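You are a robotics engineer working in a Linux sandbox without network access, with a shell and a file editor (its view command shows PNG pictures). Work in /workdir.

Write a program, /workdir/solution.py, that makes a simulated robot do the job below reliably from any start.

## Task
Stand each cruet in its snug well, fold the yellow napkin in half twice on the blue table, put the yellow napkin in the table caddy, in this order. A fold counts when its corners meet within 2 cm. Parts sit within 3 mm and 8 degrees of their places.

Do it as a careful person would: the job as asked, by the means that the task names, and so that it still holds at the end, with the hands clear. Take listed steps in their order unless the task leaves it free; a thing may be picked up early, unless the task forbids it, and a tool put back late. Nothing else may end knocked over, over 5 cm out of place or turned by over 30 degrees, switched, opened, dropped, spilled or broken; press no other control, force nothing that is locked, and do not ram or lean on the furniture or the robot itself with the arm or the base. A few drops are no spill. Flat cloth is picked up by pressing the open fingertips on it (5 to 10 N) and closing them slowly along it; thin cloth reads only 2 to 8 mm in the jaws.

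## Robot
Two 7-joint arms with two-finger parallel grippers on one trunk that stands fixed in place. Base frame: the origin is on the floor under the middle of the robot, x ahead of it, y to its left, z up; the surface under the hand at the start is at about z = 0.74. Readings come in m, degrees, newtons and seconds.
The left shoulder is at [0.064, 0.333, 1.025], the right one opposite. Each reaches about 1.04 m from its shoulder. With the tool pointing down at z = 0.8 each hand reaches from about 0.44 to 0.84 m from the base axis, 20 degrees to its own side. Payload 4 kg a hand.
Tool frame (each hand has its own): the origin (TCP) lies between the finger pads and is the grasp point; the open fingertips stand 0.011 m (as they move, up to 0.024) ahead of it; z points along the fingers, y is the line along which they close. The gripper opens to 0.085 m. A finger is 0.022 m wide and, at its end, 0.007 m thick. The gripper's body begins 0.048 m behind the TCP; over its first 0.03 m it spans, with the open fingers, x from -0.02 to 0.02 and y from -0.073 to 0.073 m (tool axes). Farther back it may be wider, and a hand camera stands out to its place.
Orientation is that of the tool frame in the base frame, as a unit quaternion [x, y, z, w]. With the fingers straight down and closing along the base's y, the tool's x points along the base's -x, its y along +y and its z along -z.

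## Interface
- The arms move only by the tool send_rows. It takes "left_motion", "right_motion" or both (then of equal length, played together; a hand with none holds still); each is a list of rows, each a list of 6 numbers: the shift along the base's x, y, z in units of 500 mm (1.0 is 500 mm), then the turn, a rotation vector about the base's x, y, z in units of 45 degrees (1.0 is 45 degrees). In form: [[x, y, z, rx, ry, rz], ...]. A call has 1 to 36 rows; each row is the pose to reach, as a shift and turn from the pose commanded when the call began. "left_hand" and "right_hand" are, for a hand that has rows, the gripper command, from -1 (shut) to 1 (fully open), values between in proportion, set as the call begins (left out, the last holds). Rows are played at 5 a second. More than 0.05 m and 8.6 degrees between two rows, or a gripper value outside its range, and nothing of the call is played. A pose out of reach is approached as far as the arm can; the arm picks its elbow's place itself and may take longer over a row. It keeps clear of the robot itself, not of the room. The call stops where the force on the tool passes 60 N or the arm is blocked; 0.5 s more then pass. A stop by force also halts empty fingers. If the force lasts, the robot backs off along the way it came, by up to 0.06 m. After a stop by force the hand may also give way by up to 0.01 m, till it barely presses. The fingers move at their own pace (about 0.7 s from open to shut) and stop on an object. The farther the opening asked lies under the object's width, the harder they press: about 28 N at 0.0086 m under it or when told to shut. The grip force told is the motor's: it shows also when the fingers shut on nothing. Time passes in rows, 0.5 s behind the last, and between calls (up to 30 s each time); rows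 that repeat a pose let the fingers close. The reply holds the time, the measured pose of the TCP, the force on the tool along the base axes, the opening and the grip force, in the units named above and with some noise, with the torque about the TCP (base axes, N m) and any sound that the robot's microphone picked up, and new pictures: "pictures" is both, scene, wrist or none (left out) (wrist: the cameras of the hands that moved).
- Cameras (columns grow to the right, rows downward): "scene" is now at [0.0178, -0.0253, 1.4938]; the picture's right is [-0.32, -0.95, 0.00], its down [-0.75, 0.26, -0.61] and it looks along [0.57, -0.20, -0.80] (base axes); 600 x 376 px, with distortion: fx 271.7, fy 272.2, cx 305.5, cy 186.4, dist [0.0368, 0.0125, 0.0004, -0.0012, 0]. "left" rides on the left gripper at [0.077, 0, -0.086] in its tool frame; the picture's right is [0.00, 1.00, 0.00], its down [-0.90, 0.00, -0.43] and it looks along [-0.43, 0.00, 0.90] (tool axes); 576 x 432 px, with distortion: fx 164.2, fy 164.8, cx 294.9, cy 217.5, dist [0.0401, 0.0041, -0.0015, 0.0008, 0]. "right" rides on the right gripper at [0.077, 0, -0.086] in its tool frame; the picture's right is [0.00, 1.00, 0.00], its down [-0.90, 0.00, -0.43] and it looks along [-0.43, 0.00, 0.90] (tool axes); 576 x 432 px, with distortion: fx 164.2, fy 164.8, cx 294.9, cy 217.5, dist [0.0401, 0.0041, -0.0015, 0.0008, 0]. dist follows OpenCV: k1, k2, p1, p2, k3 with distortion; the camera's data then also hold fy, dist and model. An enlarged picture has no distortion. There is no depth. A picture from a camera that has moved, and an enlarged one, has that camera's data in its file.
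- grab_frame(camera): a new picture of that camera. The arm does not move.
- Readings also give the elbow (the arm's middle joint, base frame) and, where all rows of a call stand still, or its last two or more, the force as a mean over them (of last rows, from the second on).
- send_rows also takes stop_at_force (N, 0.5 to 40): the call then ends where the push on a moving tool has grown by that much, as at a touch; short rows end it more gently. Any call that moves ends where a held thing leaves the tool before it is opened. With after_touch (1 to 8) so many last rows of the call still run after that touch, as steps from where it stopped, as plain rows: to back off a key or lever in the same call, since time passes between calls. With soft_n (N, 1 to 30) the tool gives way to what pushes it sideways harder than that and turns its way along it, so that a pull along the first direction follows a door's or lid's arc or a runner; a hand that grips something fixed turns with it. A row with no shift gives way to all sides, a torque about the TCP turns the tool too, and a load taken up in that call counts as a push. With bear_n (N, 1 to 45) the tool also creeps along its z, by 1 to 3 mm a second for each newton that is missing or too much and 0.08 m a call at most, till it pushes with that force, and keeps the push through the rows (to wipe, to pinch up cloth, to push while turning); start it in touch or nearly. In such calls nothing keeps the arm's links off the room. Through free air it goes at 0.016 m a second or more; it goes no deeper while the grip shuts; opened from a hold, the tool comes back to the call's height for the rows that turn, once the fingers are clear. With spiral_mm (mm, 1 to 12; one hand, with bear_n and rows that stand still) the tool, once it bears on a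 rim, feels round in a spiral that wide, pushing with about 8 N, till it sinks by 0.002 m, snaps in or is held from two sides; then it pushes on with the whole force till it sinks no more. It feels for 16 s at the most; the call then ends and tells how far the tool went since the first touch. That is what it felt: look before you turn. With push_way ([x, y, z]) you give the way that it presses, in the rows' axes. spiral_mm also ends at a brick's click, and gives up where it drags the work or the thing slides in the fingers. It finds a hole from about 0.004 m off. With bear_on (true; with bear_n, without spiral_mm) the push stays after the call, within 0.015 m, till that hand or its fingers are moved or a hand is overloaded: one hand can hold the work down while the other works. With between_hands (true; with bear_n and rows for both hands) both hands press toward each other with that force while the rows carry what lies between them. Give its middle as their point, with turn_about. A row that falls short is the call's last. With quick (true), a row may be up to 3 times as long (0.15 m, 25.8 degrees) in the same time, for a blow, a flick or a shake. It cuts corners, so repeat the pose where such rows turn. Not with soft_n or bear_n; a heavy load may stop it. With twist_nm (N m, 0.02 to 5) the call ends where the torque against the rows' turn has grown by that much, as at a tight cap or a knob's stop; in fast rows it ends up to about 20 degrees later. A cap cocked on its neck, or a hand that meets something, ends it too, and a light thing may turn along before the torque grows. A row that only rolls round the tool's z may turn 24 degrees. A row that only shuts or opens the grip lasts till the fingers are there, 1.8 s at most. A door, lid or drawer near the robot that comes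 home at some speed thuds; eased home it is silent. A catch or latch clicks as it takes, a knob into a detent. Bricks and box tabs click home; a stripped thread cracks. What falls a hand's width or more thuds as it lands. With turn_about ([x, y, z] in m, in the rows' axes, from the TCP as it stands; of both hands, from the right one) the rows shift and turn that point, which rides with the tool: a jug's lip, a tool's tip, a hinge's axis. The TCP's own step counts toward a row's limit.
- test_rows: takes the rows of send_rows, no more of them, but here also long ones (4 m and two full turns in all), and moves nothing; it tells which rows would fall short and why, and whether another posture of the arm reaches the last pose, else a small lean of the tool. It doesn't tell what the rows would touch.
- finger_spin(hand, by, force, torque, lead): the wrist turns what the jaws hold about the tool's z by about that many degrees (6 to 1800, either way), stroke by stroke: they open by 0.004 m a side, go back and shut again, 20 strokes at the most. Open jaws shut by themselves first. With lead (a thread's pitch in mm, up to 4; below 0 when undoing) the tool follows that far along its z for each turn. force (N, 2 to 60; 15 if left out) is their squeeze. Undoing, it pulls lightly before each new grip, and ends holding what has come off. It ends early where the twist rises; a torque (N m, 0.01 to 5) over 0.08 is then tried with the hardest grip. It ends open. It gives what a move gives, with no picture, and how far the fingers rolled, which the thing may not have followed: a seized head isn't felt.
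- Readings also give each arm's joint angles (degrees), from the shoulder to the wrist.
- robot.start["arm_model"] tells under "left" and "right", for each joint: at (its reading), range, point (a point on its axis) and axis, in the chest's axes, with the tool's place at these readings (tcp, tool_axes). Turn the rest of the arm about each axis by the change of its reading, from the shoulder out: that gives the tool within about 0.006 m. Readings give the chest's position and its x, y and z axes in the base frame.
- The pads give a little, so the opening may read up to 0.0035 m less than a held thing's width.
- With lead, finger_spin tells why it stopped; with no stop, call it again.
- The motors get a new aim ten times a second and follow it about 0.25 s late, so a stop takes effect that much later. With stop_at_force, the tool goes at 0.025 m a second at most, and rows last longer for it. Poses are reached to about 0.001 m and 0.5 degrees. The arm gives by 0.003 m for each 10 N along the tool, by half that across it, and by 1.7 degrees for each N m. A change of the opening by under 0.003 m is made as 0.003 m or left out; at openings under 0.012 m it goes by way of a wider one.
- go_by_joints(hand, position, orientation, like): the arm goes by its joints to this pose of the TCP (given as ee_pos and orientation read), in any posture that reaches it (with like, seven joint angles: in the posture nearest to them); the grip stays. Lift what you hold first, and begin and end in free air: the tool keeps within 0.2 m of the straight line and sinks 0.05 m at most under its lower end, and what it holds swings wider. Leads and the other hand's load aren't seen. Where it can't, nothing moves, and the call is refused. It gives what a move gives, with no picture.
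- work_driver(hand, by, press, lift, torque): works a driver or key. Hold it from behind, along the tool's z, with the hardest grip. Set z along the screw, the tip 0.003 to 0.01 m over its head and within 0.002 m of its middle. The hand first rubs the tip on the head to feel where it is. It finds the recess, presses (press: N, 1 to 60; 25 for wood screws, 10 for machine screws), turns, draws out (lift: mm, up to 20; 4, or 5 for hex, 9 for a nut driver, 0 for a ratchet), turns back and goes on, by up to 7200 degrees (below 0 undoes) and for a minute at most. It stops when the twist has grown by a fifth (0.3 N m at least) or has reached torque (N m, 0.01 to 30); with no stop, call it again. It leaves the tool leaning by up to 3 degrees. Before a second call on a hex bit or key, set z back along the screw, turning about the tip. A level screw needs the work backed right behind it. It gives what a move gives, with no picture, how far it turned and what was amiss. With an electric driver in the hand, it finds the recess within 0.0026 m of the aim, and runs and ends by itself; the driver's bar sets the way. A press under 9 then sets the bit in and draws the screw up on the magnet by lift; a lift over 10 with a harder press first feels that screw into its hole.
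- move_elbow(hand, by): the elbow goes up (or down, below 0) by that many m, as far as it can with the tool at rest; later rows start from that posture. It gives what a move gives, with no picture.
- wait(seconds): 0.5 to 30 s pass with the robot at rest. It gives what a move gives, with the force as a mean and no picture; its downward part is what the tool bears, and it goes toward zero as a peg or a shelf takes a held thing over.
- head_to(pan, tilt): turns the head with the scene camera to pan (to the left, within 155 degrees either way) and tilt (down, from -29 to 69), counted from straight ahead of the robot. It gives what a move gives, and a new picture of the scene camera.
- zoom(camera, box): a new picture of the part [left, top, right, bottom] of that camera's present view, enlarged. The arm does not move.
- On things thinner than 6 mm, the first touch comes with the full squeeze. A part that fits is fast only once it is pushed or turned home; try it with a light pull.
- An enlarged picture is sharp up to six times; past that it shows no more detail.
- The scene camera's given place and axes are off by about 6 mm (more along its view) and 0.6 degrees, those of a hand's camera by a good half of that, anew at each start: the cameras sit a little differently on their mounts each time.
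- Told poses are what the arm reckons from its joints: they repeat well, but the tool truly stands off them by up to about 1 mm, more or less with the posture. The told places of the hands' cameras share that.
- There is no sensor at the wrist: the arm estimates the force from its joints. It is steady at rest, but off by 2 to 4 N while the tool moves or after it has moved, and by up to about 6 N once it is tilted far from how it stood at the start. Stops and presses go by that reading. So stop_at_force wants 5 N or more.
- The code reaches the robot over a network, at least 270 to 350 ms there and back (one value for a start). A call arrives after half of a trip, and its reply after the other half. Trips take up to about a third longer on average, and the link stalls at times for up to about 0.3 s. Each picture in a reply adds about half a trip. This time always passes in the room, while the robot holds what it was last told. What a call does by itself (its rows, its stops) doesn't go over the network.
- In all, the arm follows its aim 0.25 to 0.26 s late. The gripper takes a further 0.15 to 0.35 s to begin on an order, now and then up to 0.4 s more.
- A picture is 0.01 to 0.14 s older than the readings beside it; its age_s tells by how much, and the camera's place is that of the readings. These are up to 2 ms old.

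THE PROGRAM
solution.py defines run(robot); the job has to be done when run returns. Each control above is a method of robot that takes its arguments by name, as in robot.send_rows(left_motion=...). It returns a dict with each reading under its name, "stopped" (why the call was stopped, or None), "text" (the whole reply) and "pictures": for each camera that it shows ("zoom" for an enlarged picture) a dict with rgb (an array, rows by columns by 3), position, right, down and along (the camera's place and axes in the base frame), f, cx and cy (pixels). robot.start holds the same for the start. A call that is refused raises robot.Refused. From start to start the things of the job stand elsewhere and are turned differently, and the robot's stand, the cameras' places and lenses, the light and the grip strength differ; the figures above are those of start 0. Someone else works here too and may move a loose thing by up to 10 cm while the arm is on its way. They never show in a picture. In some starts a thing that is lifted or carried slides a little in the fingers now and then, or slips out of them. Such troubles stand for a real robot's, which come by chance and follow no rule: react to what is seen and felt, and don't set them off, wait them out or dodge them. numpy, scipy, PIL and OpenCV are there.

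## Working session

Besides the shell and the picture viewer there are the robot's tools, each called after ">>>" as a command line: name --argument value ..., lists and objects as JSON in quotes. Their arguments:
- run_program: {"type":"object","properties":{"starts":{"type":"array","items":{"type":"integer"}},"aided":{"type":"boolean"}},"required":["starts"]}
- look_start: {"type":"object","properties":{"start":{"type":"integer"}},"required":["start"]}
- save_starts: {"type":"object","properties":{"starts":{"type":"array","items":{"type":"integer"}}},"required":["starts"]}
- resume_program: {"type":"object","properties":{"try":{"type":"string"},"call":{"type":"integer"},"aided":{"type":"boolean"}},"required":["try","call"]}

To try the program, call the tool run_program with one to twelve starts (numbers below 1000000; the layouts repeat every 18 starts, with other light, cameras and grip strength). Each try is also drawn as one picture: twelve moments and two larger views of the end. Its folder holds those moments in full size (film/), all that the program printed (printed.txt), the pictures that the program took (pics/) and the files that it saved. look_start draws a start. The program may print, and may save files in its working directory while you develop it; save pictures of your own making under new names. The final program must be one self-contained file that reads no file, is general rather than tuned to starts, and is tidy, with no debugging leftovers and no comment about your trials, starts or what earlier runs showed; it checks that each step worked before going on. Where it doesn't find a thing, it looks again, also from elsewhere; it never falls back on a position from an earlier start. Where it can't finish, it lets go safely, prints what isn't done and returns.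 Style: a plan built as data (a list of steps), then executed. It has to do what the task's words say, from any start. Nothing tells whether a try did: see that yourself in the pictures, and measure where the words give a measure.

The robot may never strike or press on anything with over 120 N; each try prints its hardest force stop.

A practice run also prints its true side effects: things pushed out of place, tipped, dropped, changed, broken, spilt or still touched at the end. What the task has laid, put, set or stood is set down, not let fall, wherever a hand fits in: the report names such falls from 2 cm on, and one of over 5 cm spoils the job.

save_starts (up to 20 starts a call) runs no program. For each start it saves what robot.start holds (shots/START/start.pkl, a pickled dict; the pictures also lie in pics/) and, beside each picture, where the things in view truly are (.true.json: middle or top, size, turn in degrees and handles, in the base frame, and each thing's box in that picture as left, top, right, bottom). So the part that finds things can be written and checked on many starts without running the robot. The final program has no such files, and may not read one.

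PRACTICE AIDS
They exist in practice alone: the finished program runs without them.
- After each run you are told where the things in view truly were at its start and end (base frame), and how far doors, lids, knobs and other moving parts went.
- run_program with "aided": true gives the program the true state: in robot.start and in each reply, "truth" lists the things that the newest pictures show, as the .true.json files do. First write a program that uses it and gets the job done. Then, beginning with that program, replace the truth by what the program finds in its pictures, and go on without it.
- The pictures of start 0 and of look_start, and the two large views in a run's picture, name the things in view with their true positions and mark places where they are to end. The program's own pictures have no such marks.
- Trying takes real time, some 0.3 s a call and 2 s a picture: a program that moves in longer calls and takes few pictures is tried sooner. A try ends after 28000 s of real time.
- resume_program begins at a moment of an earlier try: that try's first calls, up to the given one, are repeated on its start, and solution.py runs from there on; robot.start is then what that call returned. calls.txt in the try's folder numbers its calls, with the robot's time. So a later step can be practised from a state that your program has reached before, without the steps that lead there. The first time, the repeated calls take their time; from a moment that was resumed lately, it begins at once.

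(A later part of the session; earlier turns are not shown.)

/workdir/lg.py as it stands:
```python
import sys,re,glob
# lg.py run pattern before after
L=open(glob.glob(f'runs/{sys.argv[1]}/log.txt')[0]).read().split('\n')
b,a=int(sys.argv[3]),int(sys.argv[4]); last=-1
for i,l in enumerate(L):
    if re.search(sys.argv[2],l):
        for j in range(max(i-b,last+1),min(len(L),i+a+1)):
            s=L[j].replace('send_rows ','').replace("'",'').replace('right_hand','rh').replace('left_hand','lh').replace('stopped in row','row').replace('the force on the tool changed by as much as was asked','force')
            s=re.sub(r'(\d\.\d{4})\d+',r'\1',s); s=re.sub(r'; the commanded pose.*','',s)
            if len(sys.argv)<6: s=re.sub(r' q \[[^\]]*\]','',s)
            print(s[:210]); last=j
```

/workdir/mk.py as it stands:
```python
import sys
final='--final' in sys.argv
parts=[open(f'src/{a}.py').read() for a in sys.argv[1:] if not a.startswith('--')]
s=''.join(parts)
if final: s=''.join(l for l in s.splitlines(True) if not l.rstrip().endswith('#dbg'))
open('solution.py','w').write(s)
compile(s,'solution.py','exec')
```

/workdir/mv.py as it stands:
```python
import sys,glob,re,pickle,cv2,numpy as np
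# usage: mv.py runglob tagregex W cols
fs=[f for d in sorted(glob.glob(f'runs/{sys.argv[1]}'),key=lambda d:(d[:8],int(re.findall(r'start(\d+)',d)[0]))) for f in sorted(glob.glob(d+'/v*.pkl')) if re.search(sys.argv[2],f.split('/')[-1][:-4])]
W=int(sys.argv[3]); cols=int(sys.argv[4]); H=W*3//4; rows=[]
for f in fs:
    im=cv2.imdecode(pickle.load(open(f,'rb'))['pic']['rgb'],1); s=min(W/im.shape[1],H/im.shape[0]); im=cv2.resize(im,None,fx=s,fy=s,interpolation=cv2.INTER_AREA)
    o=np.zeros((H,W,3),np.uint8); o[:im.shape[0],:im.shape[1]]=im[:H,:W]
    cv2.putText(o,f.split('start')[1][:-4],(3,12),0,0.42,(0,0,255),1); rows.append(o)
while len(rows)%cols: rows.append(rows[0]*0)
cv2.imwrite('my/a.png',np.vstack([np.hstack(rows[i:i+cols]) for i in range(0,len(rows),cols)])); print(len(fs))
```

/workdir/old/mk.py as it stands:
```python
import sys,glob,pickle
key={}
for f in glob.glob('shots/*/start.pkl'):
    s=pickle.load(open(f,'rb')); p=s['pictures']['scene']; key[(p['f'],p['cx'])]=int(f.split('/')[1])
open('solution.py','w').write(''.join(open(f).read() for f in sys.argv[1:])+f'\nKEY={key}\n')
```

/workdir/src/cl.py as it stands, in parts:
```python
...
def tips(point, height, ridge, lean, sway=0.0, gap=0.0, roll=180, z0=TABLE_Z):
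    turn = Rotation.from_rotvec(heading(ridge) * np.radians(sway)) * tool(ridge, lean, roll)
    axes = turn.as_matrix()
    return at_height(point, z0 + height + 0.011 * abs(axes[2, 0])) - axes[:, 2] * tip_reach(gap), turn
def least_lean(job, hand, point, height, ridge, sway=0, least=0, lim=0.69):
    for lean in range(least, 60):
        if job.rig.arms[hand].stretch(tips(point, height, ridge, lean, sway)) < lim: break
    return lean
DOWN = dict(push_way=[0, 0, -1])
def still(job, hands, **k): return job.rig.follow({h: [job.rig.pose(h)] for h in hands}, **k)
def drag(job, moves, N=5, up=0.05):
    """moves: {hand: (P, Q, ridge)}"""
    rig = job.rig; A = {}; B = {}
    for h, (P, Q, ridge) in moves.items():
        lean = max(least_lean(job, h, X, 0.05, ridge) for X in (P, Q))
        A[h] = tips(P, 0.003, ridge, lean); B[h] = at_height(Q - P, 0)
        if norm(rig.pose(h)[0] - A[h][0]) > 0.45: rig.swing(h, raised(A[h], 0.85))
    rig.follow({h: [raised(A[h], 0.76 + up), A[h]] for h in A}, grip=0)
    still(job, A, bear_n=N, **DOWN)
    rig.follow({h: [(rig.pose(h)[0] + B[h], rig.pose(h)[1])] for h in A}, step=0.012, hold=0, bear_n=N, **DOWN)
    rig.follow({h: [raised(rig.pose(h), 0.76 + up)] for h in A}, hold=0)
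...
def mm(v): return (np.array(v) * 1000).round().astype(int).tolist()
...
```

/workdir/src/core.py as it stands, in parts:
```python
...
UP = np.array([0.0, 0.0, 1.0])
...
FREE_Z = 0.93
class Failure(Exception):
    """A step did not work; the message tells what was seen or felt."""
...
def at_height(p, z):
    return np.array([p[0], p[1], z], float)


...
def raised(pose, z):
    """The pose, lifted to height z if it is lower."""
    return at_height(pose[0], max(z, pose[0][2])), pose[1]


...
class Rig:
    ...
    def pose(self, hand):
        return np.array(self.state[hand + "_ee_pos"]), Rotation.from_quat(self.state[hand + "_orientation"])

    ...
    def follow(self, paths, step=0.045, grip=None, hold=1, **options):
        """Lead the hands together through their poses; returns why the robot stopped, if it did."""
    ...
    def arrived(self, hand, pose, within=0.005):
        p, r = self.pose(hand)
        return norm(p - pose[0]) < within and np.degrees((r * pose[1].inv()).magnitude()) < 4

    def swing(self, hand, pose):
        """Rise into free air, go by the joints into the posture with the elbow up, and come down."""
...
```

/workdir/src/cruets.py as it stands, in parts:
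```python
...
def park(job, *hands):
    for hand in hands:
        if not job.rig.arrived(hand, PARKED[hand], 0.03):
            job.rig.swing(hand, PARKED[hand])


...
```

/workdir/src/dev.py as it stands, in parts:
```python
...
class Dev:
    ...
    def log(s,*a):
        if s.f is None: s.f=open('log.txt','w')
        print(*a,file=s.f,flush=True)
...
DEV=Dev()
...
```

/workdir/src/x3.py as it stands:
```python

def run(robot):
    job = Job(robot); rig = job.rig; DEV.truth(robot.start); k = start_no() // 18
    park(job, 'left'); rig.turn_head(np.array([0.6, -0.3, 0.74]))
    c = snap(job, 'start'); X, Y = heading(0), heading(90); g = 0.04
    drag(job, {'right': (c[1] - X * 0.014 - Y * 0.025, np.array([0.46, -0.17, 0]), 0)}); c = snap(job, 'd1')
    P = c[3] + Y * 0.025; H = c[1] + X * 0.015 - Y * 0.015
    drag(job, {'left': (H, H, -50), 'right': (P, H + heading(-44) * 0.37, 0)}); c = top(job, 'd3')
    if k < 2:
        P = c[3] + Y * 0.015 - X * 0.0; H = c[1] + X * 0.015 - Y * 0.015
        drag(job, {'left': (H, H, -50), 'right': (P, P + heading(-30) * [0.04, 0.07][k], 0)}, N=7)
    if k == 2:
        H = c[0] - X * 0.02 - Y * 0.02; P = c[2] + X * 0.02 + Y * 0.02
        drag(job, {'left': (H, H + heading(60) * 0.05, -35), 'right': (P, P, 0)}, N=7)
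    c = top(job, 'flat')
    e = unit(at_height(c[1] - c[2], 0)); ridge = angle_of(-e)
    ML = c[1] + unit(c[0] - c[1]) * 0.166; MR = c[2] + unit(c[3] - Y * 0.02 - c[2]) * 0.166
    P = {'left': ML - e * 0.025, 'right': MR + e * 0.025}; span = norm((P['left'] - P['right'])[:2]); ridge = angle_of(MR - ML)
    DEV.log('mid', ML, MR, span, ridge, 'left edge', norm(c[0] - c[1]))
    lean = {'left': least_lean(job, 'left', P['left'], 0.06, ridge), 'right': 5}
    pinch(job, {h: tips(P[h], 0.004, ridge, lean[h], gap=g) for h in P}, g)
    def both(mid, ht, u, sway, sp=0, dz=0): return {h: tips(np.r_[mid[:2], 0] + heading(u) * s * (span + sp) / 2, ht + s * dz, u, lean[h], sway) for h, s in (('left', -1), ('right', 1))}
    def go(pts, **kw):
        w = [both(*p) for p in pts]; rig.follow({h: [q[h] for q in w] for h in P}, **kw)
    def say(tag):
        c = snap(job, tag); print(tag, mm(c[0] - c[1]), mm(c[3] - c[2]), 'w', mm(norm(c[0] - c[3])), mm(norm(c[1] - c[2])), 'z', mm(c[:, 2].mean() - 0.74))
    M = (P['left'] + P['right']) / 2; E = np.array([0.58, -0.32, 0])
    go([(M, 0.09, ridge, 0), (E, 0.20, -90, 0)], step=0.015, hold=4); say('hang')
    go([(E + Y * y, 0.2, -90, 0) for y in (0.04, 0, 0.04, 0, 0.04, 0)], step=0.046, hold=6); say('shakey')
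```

>>> run_program --starts '[0,18,36]' --aided true

```text
start 0: the program crashed; ended at 104 s after 39 calls; force stops 0; side effects: none; picture: runs/017_start0/film.png
truly, at the start (base frame, m): table caddy middle [0.61, 0.027, 0.753], turned -91.0 degrees; oil cruet middle [0.687, -0.572, 0.798], turned 10.0 degrees; vinegar cruet middle [0.732, -0.641, 0.793], turned -144.0 degrees; mustard cruet middle [0.613, -0.571, 0.776], turned 31.0 degrees; salt cruet middle [0.618, -0.639, 0.782], turned -41.0 degrees; pepper cruet middle [0.552, -0.595, 0.779], turned -15.0 degrees; herb cruet middle [0.484, -0.691, 0.77], turned -21.0 degrees; yellow napkin middle [0.66, -0.336, 0.749], its own corners [[0.79, -0.19, 0.741], [0.648, -0.19, 0.741], [0.512, -0.48, 0.741], [0.683, -0.476, 0.741]], 48% lying open; blue table top [0.813, -0.26, 0.74], turned -90.0 degrees; table caddy top [0.577, 0.028, 0.747], turned -91.0 degrees; cork tray middle [0.628, -0.61, 0.747], turned -90.0 degrees
truly, at the end (base frame, m): table caddy middle [0.61, 0.027, 0.753], turned -91.0 degrees; oil cruet middle [0.687, -0.572, 0.798], turned 10.0 degrees; vinegar cruet middle [0.732, -0.641, 0.793], turned -144.0 degrees; mustard cruet middle [0.613, -0.571, 0.776], turned 31.0 degrees; salt cruet middle [0.618, -0.639, 0.782], turned -41.0 degrees; pepper cruet middle [0.552, -0.595, 0.779], turned -15.0 degrees; herb cruet middle [0.484, -0.691, 0.77], turned -21.0 degrees; yellow napkin middle [0.668, -0.343, 0.748], its own corners [[0.787, -0.187, 0.741], [0.645, -0.19, 0.741], [0.512, -0.48, 0.741], [0.718, -0.497, 0.741]], 55% lying open; blue table top [0.813, -0.26, 0.74], turned -90.0 degrees; table caddy top [0.577, 0.028, 0.747], turned -91.0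 degrees; cork tray middle [0.628, -0.61, 0.747], turned -90.0 degrees; blue t-shirt middle [1.069, 0.116, 0.773], its own corners (two of the hem, then the upper outer ends) [[1.004, 0.114, 0.741], [1.058, 0.11, 0.741], [1.105, 0.018, 0.741], [1.016, 0.189, 0.741]], the middle of its top edge [1.136, 0.105, 0.742], 18% lying open
Traceback (most recent call last):
  File "solution.py", line 1074, in run
    go([(M, 0.09, ridge, 0), (E, 0.20, -90, 0)], step=0.015, hold=4); say('hang')
    ~~^^^^^^^^^^^^^^^^^^^^^^^^^^^^^^^^^^^^^^^^^^^^^^^^^^^^^^^^^^^^^^
  File "solution.py", line 1070, in go
    w = [both(*p) for p in pts]; rig.follow({h: [q[h] for q in w] for h in P}, **kw)
                                 ~~~~~~~~~~^^^^^^^^^^^^^^^^^^^^^^^^^^^^^^^^^^^^^^^^^
  File "solution.py", line 230, in follow
    stopped = self.call("send_rows", **arguments)["stopped"]
              ~~~~~~~~~^^^^^^^^^^^^^^^^^^^^^^^^^^
  File "solution.py", line 198, in call
    reply = getattr(self.robot, name)(**arguments)
Refused: row 1 steps farther than a row can; nothing moved

start 18: the program crashed; ended at 109 s after 39 calls; force stops 0; side effects: none; picture: runs/017_start18/film.png
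truly, at the start (base frame, m): table caddy middle [0.61, 0.027, 0.753], turned -91.0 degrees; oil cruet middle [0.687, -0.572, 0.798], turned 10.0 degrees; vinegar cruet middle [0.732, -0.641, 0.793], turned -144.0 degrees; mustard cruet middle [0.613, -0.571, 0.776], turned 31.0 degrees; salt cruet middle [0.618, -0.639, 0.782], turned -41.0 degrees; pepper cruet middle [0.552, -0.595, 0.779], turned -15.0 degrees; herb cruet middle [0.484, -0.691, 0.77], turned -21.0 degrees; yellow napkin middle [0.66, -0.337, 0.749], its own corners [[0.79, -0.19, 0.741], [0.648, -0.19, 0.741], [0.512, -0.48, 0.741], [0.683, -0.477, 0.741]], 48% lying open; blue table top [0.813, -0.26, 0.74], turned -90.0 degrees; table caddy top [0.577, 0.028, 0.747], turned -91.0 degrees; cork tray middle [0.628, -0.61, 0.747], turned -90.0 degrees
truly, at the end (base frame, m): table caddy middle [0.61, 0.027, 0.753], turned -91.0 degrees; oil cruet middle [0.687, -0.572, 0.798], turned 10.0 degrees; vinegar cruet middle [0.732, -0.641, 0.793], turned -144.0 degrees; mustard cruet middle [0.613, -0.571, 0.776], turned 31.0 degrees; salt cruet middle [0.618, -0.639, 0.782], turned -41.0 degrees; pepper cruet middle [0.552, -0.595, 0.779], turned -15.0 degrees; herb cruet middle [0.484, -0.691, 0.77], turned -21.0 degrees; yellow napkin middle [0.681, -0.35, 0.746], its own corners [[0.78, -0.188, 0.741], [0.646, -0.19, 0.741], [0.508, -0.479, 0.741], [0.744, -0.511, 0.741]], 62% lying open; blue table top [0.813, -0.26, 0.74], turned -90.0 degrees; table caddy top [0.577, 0.028, 0.747], turned -91.0 degrees; cork tray middle [0.628, -0.61, 0.747], turned -90.0 degrees; blue t-shirt middle [1.069, 0.116, 0.773], its own corners (two of the hem, then the upper outer ends) [[1.004, 0.114, 0.741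], [1.058, 0.11, 0.741], [1.105, 0.018, 0.741], [1.016, 0.189, 0.741]], the middle of its top edge [1.136, 0.104, 0.742], 18% lying open
Traceback (most recent call last):
  File "solution.py", line 1074, in run
    go([(M, 0.09, ridge, 0), (E, 0.20, -90, 0)], step=0.015, hold=4); say('hang')
    ~~^^^^^^^^^^^^^^^^^^^^^^^^^^^^^^^^^^^^^^^^^^^^^^^^^^^^^^^^^^^^^^
  File "solution.py", line 1070, in go
    w = [both(*p) for p in pts]; rig.follow({h: [q[h] for q in w] for h in P}, **kw)
                                 ~~~~~~~~~~^^^^^^^^^^^^^^^^^^^^^^^^^^^^^^^^^^^^^^^^^
  File "solution.py", line 230, in follow
    stopped = self.call("send_rows", **arguments)["stopped"]
              ~~~~~~~~~^^^^^^^^^^^^^^^^^^^^^^^^^^
  File "solution.py", line 198, in call
    reply = getattr(self.robot, name)(**arguments)
Refused: row 1 steps farther than a row can; nothing moved

start 36: the program ran to its end; ended at 115 s after 46 calls; force stops 0; side effects: yellow napkin is still touched; picture: runs/017_start36/film.png
truly, at the start (base frame, m): table caddy middle [0.61, 0.027, 0.753], turned -91.0 degrees; oil cruet middle [0.687, -0.572, 0.798], turned 10.0 degrees; vinegar cruet middle [0.732, -0.641, 0.793], turned -144.0 degrees; mustard cruet middle [0.613, -0.571, 0.776], turned 31.0 degrees; salt cruet middle [0.618, -0.639, 0.782], turned -41.0 degrees; pepper cruet middle [0.552, -0.595, 0.779], turned -15.0 degrees; herb cruet middle [0.484, -0.691, 0.77], turned -21.0 degrees; yellow napkin middle [0.66, -0.337, 0.749], its own corners [[0.79, -0.19, 0.741], [0.648, -0.19, 0.741], [0.512, -0.48, 0.741], [0.683, -0.477, 0.741]], 48% lying open; blue table top [0.813, -0.26, 0.74], turned -90.0 degrees; table caddy top [0.577, 0.028, 0.747], turned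 -91.0 degrees; cork tray middle [0.628, -0.61, 0.747], turned -90.0 degrees
truly, at the end (base frame, m): table caddy middle [0.61, 0.027, 0.753], turned -91.0 degrees; oil cruet middle [0.687, -0.572, 0.798], turned 10.0 degrees; vinegar cruet middle [0.732, -0.641, 0.793], turned -144.0 degrees; mustard cruet middle [0.613, -0.571, 0.776], turned 31.0 degrees; salt cruet middle [0.618, -0.639, 0.782], turned -41.0 degrees; pepper cruet middle [0.552, -0.595, 0.779], turned -15.0 degrees; herb cruet middle [0.484, -0.691, 0.77], turned -21.0 degrees; yellow napkin middle [0.576, -0.321, 0.871], its own corners [[0.591, -0.14, 0.807], [0.55, -0.175, 0.799], [0.574, -0.478, 0.772], [0.588, -0.466, 0.811]], 13% lying open; blue table top [0.813, -0.26, 0.74], turned -90.0 degrees; table caddy top [0.577, 0.028, 0.747], turned -91.0 degrees; cork tray middle [0.628, -0.61, 0.747], turned -90.0 degrees
hang [46, 38, 7] [21, 19, 37] w 328 310 z 58
shakey [42, 35, 8] [13, 12, 39] w 326 305 z 57
```

```bash
cd /workdir; python mv.py '017_start*' '_(d3|flat|hang)$' 480 3; grep -h "NAP [df]\|mid\|GAPS" runs/017_start*/log.txt | cut -c1-200 | head -40
```

```text
7
NAP d1 [[0.79, -0.19, 0.741], [0.648, -0.19, 0.741], [0.512, -0.48, 0.741], [0.683, -0.476, 0.741]] top 0.781 0.48
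NAP d3 [[0.79, -0.19, 0.741], [0.648, -0.19, 0.741], [0.512, -0.48, 0.741], [0.683, -0.476, 0.741]] top 0.781 0.48
NAP flat [[0.787, -0.187, 0.741], [0.645, -0.19, 0.741], [0.512, -0.48, 0.741], [0.718, -0.497, 0.741]] top 0.779 0.55
mid [ 0.811  -0.1865  0.741 ] [ 0.6754 -0.5093  0.741 ] 0.3001946133956438 -112.77932229149087 left edge 0.14203168660548957
GAPS [0.0, 0.0]
NAP d1 [[0.79, -0.19, 0.741], [0.648, -0.19, 0.741], [0.512, -0.48, 0.741], [0.683, -0.477, 0.741]] top 0.781 0.48
NAP d3 [[0.79, -0.19, 0.741], [0.648, -0.19, 0.741], [0.512, -0.48, 0.741], [0.683, -0.477, 0.741]] top 0.781 0.48
NAP flat [[0.78, -0.188, 0.741], [0.646, -0.19, 0.741], [0.508, -0.479, 0.741], [0.744, -0.511, 0.741]] top 0.775 0.62
mid [ 0.812  -0.1875  0.741 ] [ 0.6701 -0.5147  0.741 ] 0.30666832362631496 -113.44119189978939 left edge 0.13401492454200764
GAPS [0.0, 0.0]
NAP d1 [[0.796, -0.168, 0.741], [0.469, -0.14, 0.741], [0.441, -0.469, 0.741], [0.66, -0.456, 0.741]] top 0.77 0.83
NAP d3 [[0.796, -0.168, 0.741], [0.469, -0.14, 0.741], [0.441, -0.469, 0.741], [0.66, -0.456, 0.741]] top 0.77 0.83
NAP flat [[0.817, -0.122, 0.741], [0.497, -0.131, 0.741], [0.456, -0.454, 0.741], [0.697, -0.426, 0.741]] top 0.76 0.87
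mid [ 0.6629 -0.1263  0.741 ] [ 0.6219 -0.4485  0.741 ] 0.27476129972748836 -97.25733211733417 left edge 0.32012653748166514
GAPS [0.0021, 0.0021]
```

View /workdir/my/a.png

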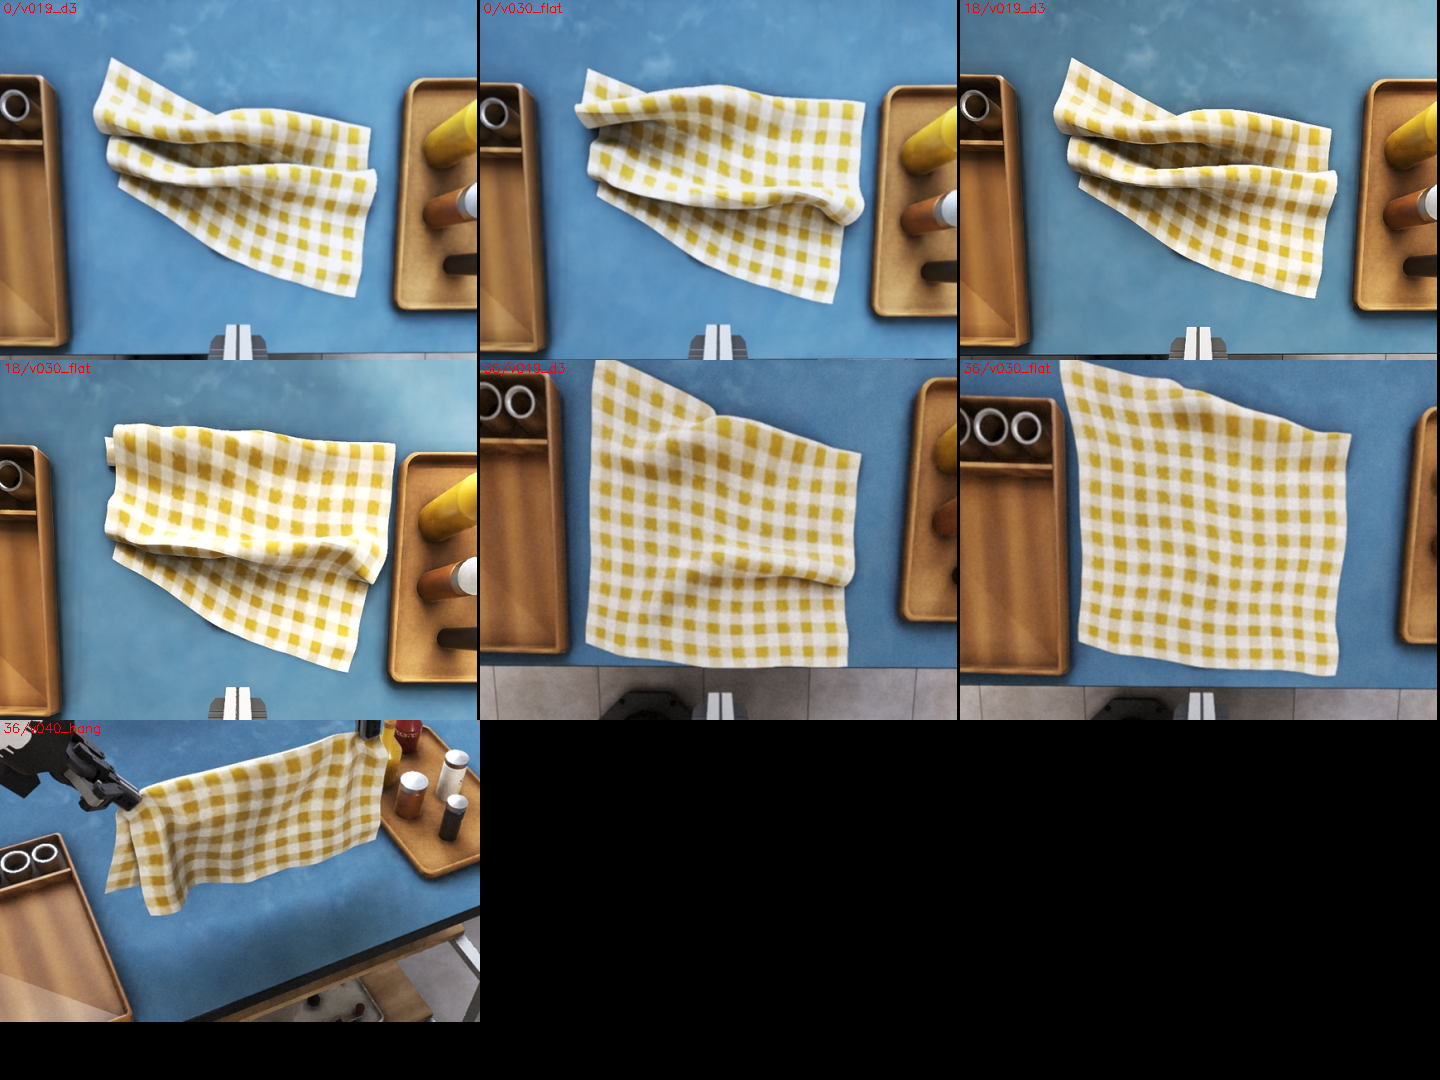

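```bash
cd /workdir; for s in 0 36; do python lg.py 017_start$s 'NAP start' 0 16 | grep -v zoom | cut -c1-230; done; python lg.py 016_start18 'NAP start' 0 6
```

```text
NAP start [[0.79, -0.19, 0.741], [0.648, -0.19, 0.741], [0.512, -0.48, 0.741], [0.683, -0.476, 0.741]] top 0.781 0.48
4 t 13.6 {rh: -1.0} right [0.5687, -0.4237, 0.9266] F [0.2, 1.1, -1.5] gap 0.0 
5 t 15.0 {bear_n: 5, push_way: [0, 0, -1]} right [0.5686, -0.4244, 0.9207] F [2.1, 0.5, 0.5] gap 0.0 
6 t 18.8 {bear_n: 5, push_way: [0, 0, -1]} right [0.3942, -0.3793, 0.8879] F [2.7, -1.0, -0.5] gap 0.0 
7 t 19.9 {} right [0.3944, -0.3793, 0.8879] F [2.6, -1.0, -0.6] gap 0.0 
NAP d1 [[0.79, -0.19, 0.741], [0.648, -0.19, 0.741], [0.512, -0.48, 0.741], [0.683, -0.476, 0.741]] top 0.781 0.48
9 go_by_joints t 28.0 {hand: left} left [0.6575, -0.1986, 0.9296] F [0.9, 0.2, -1.1] gap 0.0852 
10 t 29.6 {} left [0.6568, -0.1976, 0.8503] F [-0.1, -1.4, -0.5] gap 0.0852 
11 t 32.0 {lh: -1.0, rh: -1.0} left [0.6567, -0.1979, 0.8404] F [0.3, 0.2, -1.0] gap 0.0 right [0.4553, -0.3962, 0.87] F [-0.5, 0.4, -1.5] gap 0.0 
12 t 33.2 {bear_n: 5, push_way: [0, 0, -1]} left [0.657, -0.1978, 0.8351] F [0.9, 0.0, -0.7] gap 0.0 right [0.4554, -0.3963, 0.8657] F [-1.4, 0.5, -0.2] gap 0.0 
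13 t 34.2 {bear_n: 5, push_way: [0, 0, -1]} left [0.6572, -0.1976, 0.8327] F [0.4, -0.8, 0.3] gap 0.0 right [0.4581, -0.3968, 0.8642] F [-0.1, -0.1, -0.5] gap 0.0 
14 t 35.5 {} left [0.6572, -0.1977, 0.833] F [0.4, -0.9, 0.2] gap 0.0 right [0.4581, -0.3968, 0.8643] F [-0.1, 0.0, -0.5] gap 0.0 
15 t 37.0 {} left [0.657, -0.1971, 0.9294] F [-0.4, -0.5, -1.7] gap 0.0 
16 go_by_joints t 44.5 {hand: left} left [0.3197, 0.4196, 1.1002] F [1.5, 0.0, -0.4] gap 0.0 
17 t 45.5 {} right [0.4578, -0.3969, 0.8756] F [-0.6, 1.1, -1.3] gap 0.0 
18 go_by_joints t 54.9 {hand: right} right [0.5023, -0.3336, 0.9431] F [0.9, -1.0, 0.4] gap 0.0 
NAP start [[0.79, -0.19, 0.741], [0.648, -0.19, 0.741], [0.512, -0.48, 0.741], [0.683, -0.477, 0.741]] top 0.781 0.48
4 go_by_joints t 17.3 {hand: right} right [0.6339, -0.2147, 0.9299] F [1.1, -1.3, 0.4] gap 0.0851 
5 t 19.0 {} right [0.6344, -0.2155, 0.8501] F [1.1, -0.8, 0.1] gap 0.0851 
6 t 21.1 {rh: -1.0} right [0.6336, -0.2143, 0.7664] F [1.6, -0.6, 0.2] gap 0.0 
7 t 22.4 {bear_n: 5, push_way: [0, 0, -1]} right [0.6341, -0.2146, 0.7653] F [0.6, -0.6, 3.6] gap 0.0 
8 t 26.2 {bear_n: 5, push_way: [0, 0, -1]} right [0.461, -0.1693, 0.7652] F [2.9, -1.1, 5.2] gap 0.0 
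9 t 27.3 {} right [0.4592, -0.1695, 0.8075] F [0.6, -1.1, -1.6] gap 0.0 
NAP d1 [[0.796, -0.168, 0.741], [0.469, -0.14, 0.741], [0.441, -0.469, 0.741], [0.66, -0.456, 0.741]] top 0.77 0.83
refused swing 20
refused swing 0
refused swing 40
refused swing -20
11 t 32.9 {} left [0.4547, -0.0526, 0.96] F [-0.4, 0.6, -0.9] gap 0.0851 
12 t 34.6 {lh: -1.0, rh: -1.0} left [0.4561, -0.0582, 0.9523] F [0.3, 0.0, 0.1] gap 0.0 right [0.4841, -0.2024, 0.8078] F [0.1, -0.1, -0.2] gap 0.0 
13 t 35.8 {bear_n: 5, push_way: [0, 0, -1]} left [0.456, -0.0582, 0.9481] F [-0.5, -0.3, 0.1] gap 0.0 right [0.4842, -0.2027, 0.8037] F [0.4, -0.6, 0.9] gap 0.0 
14 t 38.4 {bear_n: 5, push_way: [0, 0, -1]} left [0.456, -0.0577, 0.9313] F [0.4, 0.1, 0.7] gap 0.0 right [0.5743, -0.1829, 0.7911] F [0.0, -0.5, 0.2] gap 0.0 
NAP start [[0.79, -0.19, 0.741], [0.648, -0.19, 0.741], [0.512, -0.48, 0.741], [0.683, -0.477, 0.741]] top 0.781 0.48
4 go_by_joints t 17.3 {hand: right} right [0.6442, -0.2099, 0.9303] F [-2.4, 1.9, 0.2] gap 0.0852 
5 t 19.0 {} right [0.644, -0.2104, 0.8492] F [-4.8, 1.6, -0.5] gap 0.0852 
6 t 21.2 {rh: -1.0} right [0.6439, -0.2094, 0.7673] F [-0.5, 0.2, -2.5] gap 0.0 
7 t 22.5 {bear_n: 5, push_way: [0, 0, -1]} right [0.6444, -0.2092, 0.7654] F [-1.0, -0.2, 4.6] gap 0.0 
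8 t 26.6 {bear_n: 5, push_way: [0, 0, -1]} right [0.4672, -0.1692, 0.7654] F [0.1, 3.0, 5.6] gap 0.0 
9 t 27.6 {} right [0.4644, -0.1694, 0.8065] F [-2.1, 2.0, -0.4] gap 0.0 
```

```bash
cd /workdir; python - <<'E'
s=open('src/cl.py').read()
a=s.index('def drag('); b=s.index('def mm(')
s=s[:a]+'''def backed(pose, z):
    along = pose[1].apply(UP)
    return pose[0] + along * (z - pose[0][2]) / along[2], pose[1]
def check(job, poses, tag=''):
    for h, p in poses.items():
        if not job.rig.arrived(h, p, 0.008):
            why = [l for l in job.rig.state['text'].split('\\n') if 'row' in l]
            DEV.log('SHORT', tag, h, mm(job.rig.pose(h)[0] - p[0]), why); raise Failure(f'short {tag} {h} {mm(job.rig.pose(h)[0] - p[0])} {why}')
def approach(job, poses, g):
    rig = job.rig
    if 'left' not in poses: park(job, 'left')
    for h in ('right', 'left'):
        if h in poses: rig.swing(h, backed(poses[h], FREE_Z))
    rig.follow({h: [raised(backed(p, 0.80), 0.81), raised(p, p[0][2] + 0.025), p] for h, p in poses.items()}, grip=g, hold=2)
    check(job, poses, 'approach')
def leave(job, hands):
    rig = job.rig
    rig.follow({h: [raised(rig.pose(h), 0.80), backed(raised(rig.pose(h), 0.80), FREE_Z)] for h in hands}, hold=0, step=0.035)
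def drag(job, moves, N=5):
    """moves: {hand: (P, Q, ridge)}"""
    rig = job.rig; A = {}; B = {}
    for h, (P, Q, ridge) in moves.items():
        lean = max(least_lean(job, h, X, 0.03, ridge) for X in (P, Q))
        A[h] = tips(P, 0.003, ridge, lean); B[h] = at_height(Q - P, 0)
    approach(job, A, 0)
    still(job, A, bear_n=N, **DOWN)
    rig.follow({h: [(rig.pose(h)[0] + B[h], rig.pose(h)[1])] for h in A}, step=0.012, hold=0, bear_n=N, **DOWN)
    leave(job, A)
def pinch(job, poses, g, N=7):
    rig = job.rig
    approach(job, poses, g)
    still(job, poses, bear_n=N, hold=2, **DOWN)
    for gap in np.linspace(g, 0, int(np.ceil(g / 0.015)) + 1)[1:]:
        still(job, poses, bear_n=N, grip=gap, **DOWN)
    rig.follow({h: [(rig.pose(h)[0] + UP * 0.03, rig.pose(h)[1])] for h in poses}, step=0.01, grip=0, hold=0)
    DEV.log('GAPS', [rig.gap(h) for h in poses])
def run(robot):
    try: trial(robot)
    except Failure as e: print('FAILED', e)
'''+s[b:]
open('src/cl.py','w').write(s)
s=open('src/x3.py').read().replace('def run(','def trial(').replace('c[1] - X * 0.014 - Y * 0.025','c[1] - X * 0.016 - Y * 0.025')
open('src/x3.py','w').write(s)
E
python mk.py core dev sight cruets cl x3
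```

```text
(no output)
```

>>> run_program --starts '[0,18,36]' --aided true

```text
start 0: the program ran to its end; ended at 125 s after 39 calls; force stops 0; side effects: yellow napkin is still touched; picture: runs/018_start0/film.png
truly, at the start (base frame, m): table caddy middle [0.61, 0.027, 0.753], turned -91.0 degrees; oil cruet middle [0.687, -0.572, 0.798], turned 10.0 degrees; vinegar cruet middle [0.732, -0.641, 0.793], turned -144.0 degrees; mustard cruet middle [0.613, -0.571, 0.776], turned 31.0 degrees; salt cruet middle [0.618, -0.639, 0.782], turned -41.0 degrees; pepper cruet middle [0.552, -0.595, 0.779], turned -15.0 degrees; herb cruet middle [0.484, -0.691, 0.77], turned -21.0 degrees; yellow napkin middle [0.66, -0.336, 0.749], its own corners [[0.79, -0.19, 0.741], [0.648, -0.19, 0.741], [0.512, -0.48, 0.741], [0.683, -0.476, 0.741]], 48% lying open; blue table top [0.813, -0.26, 0.74], turned -90.0 degrees; table caddy top [0.577, 0.028, 0.747], turned -91.0 degrees; cork tray middle [0.628, -0.61, 0.747], turned -90.0 degrees
truly, at the end (base frame, m): table caddy middle [0.61, 0.027, 0.753], turned -91.0 degrees; oil cruet middle [0.687, -0.572, 0.798], turned 10.0 degrees; vinegar cruet middle [0.732, -0.641, 0.793], turned -144.0 degrees; mustard cruet middle [0.613, -0.571, 0.776], turned 31.0 degrees; salt cruet middle [0.618, -0.639, 0.782], turned -41.0 degrees; pepper cruet middle [0.552, -0.595, 0.779], turned -15.0 degrees; herb cruet middle [0.484, -0.691, 0.77], turned -21.0 degrees; yellow napkin middle [0.58, -0.319, 0.864], its own corners [[0.591, -0.144, 0.789], [0.573, -0.151, 0.789], [0.571, -0.483, 0.787], [0.573, -0.477, 0.793]], 11% lying open; blue table top [0.813, -0.26, 0.74], turned -90.0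 degrees; table caddy top [0.577, 0.028, 0.747], turned -91.0 degrees; cork tray middle [0.628, -0.61, 0.747], turned -90.0 degrees
hang [14, 4, -1] [1, 3, 5] w 333 332 z 50
shakey [18, 7, -1] [1, 6, 5] w 334 332 z 50

start 18: the program ran to its end; ended at 128 s after 39 calls; force stops 0; side effects: yellow napkin is still touched; picture: runs/018_start18/film.png
truly, at the start (base frame, m): table caddy middle [0.61, 0.027, 0.753], turned -91.0 degrees; oil cruet middle [0.687, -0.572, 0.798], turned 10.0 degrees; vinegar cruet middle [0.732, -0.641, 0.793], turned -144.0 degrees; mustard cruet middle [0.613, -0.571, 0.776], turned 31.0 degrees; salt cruet middle [0.618, -0.639, 0.782], turned -41.0 degrees; pepper cruet middle [0.552, -0.595, 0.779], turned -15.0 degrees; herb cruet middle [0.484, -0.691, 0.77], turned -21.0 degrees; yellow napkin middle [0.66, -0.337, 0.749], its own corners [[0.79, -0.19, 0.741], [0.648, -0.19, 0.741], [0.512, -0.48, 0.741], [0.683, -0.477, 0.741]], 48% lying open; blue table top [0.813, -0.26, 0.74], turned -90.0 degrees; table caddy top [0.577, 0.028, 0.747], turned -91.0 degrees; cork tray middle [0.628, -0.61, 0.747], turned -90.0 degrees
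truly, at the end (base frame, m): table caddy middle [0.676, 0.056, 0.753], turned -92.0 degrees; oil cruet middle [0.687, -0.572, 0.798], turned 10.0 degrees; vinegar cruet middle [0.732, -0.641, 0.793], turned -144.0 degrees; mustard cruet middle [0.613, -0.571, 0.776], turned 31.0 degrees; salt cruet middle [0.618, -0.639, 0.782], turned -41.0 degrees; pepper cruet middle [0.552, -0.595, 0.779], turned -15.0 degrees; herb cruet middle [0.484, -0.691, 0.77], turned -21.0 degrees; yellow napkin middle [0.579, -0.321, 0.863], its own corners [[0.578, -0.147, 0.788], [0.568, -0.151, 0.791], [0.564, -0.482, 0.79], [0.573, -0.479, 0.792]], 12% lying open; blue table top [0.813, -0.26, 0.74], turned -90.0 degrees; table caddy top [0.643, 0.057, 0.747], turned -92.0 degrees; cork tray middle [0.628, -0.61, 0.747], turned -90.0 degrees
hang [9, 1, -4] [10, 0, 3] w 333 332 z 50
shakey [10, 4, -4] [9, 3, 2] w 332 331 z 50

start 36: the program ran to its end; ended at 104 s after 30 calls; force stops 0; side effects: caddy base is still touched; picture: runs/018_start36/film.png
truly, at the start (base frame, m): table caddy middle [0.61, 0.027, 0.753], turned -91.0 degrees; oil cruet middle [0.687, -0.572, 0.798], turned 10.0 degrees; vinegar cruet middle [0.732, -0.641, 0.793], turned -144.0 degrees; mustard cruet middle [0.613, -0.571, 0.776], turned 31.0 degrees; salt cruet middle [0.618, -0.639, 0.782], turned -41.0 degrees; pepper cruet middle [0.552, -0.595, 0.779], turned -15.0 degrees; herb cruet middle [0.484, -0.691, 0.77], turned -21.0 degrees; yellow napkin middle [0.66, -0.337, 0.749], its own corners [[0.79, -0.19, 0.741], [0.648, -0.19, 0.741], [0.512, -0.48, 0.741], [0.683, -0.477, 0.741]], 48% lying open; blue table top [0.813, -0.26, 0.74], turned -90.0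 degrees; table caddy top [0.577, 0.028, 0.747], turned -91.0 degrees; cork tray middle [0.628, -0.61, 0.747], turned -90.0 degrees
truly, at the end (base frame, m): table caddy middle [0.61, 0.027, 0.753], turned -91.0 degrees; oil cruet middle [0.687, -0.572, 0.798], turned 10.0 degrees; vinegar cruet middle [0.732, -0.641, 0.793], turned -144.0 degrees; mustard cruet middle [0.613, -0.571, 0.776], turned 31.0 degrees; salt cruet middle [0.618, -0.639, 0.782], turned -41.0 degrees; pepper cruet middle [0.552, -0.595, 0.779], turned -15.0 degrees; yellow napkin middle [0.664, -0.276, 0.742], its own corners [[0.83, -0.085, 0.741], [0.505, -0.124, 0.741], [0.508, -0.452, 0.741], [0.761, -0.409, 0.741]], 87% lying open; blue table top [0.813, -0.26, 0.74], turned -90.0 degrees; table caddy top [0.577, 0.028, 0.747], turned -91.0 degrees; cork tray middle [0.628, -0.61, 0.747], turned -90.0 degrees
FAILED short approach left [1, -2, 19] []
```

```bash
cd /workdir; python mv.py '018_start*' '_(d3|flat|hang)$' 480 3; grep -h "NAP [df]\|mid\|GAPS" runs/018_start*/log.txt | cut -c1-200 | head -40
```

```text
8
NAP d1 [[0.8, -0.178, 0.741], [0.473, -0.142, 0.741], [0.465, -0.474, 0.741], [0.656, -0.457, 0.741]] top 0.772 0.79
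NAP d3 [[0.803, -0.128, 0.741], [0.471, -0.143, 0.741], [0.497, -0.479, 0.741], [0.761, -0.44, 0.741]] top 0.772 0.91
NAP flat [[0.814, -0.137, 0.741], [0.481, -0.168, 0.741], [0.536, -0.488, 0.741], [0.796, -0.459, 0.741]] top 0.766 0.86
mid [ 0.6463 -0.1526  0.741 ] [ 0.7019 -0.4823  0.741 ] 0.28430308346072697 -80.42363220335142 left edge 0.33443983016381285
GAPS [0.002, 0.002]
NAP d1 [[0.801, -0.181, 0.741], [0.473, -0.144, 0.741], [0.47, -0.476, 0.741], [0.66, -0.457, 0.741]] top 0.774 0.78
NAP d3 [[0.805, -0.132, 0.741], [0.473, -0.146, 0.741], [0.492, -0.483, 0.741], [0.76, -0.443, 0.741]] top 0.773 0.91
NAP flat [[0.83, -0.157, 0.741], [0.5, -0.204, 0.741], [0.571, -0.515, 0.741], [0.825, -0.476, 0.741]] top 0.765 0.84
mid [ 0.6643 -0.1806  0.741 ] [ 0.7365 -0.5026  0.741 ] 0.28001770067064824 -77.36354268744238 left edge 0.3333301666516248
GAPS [0.0015, 0.0021]
NAP d1 [[0.799, -0.18, 0.741], [0.472, -0.143, 0.741], [0.468, -0.476, 0.741], [0.658, -0.457, 0.741]] top 0.774 0.78
NAP d3 [[0.805, -0.129, 0.741], [0.469, -0.141, 0.741], [0.49, -0.48, 0.741], [0.758, -0.441, 0.741]] top 0.772 0.92
NAP flat [[0.83, -0.085, 0.741], [0.505, -0.124, 0.741], [0.508, -0.452, 0.741], [0.761, -0.409, 0.741]] top 0.761 0.87
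mid [ 0.6698 -0.1042  0.741 ] [ 0.6733 -0.437   0.741 ] 0.282767642623462 -89.39723692494799 left edge 0.32733163611236843
```

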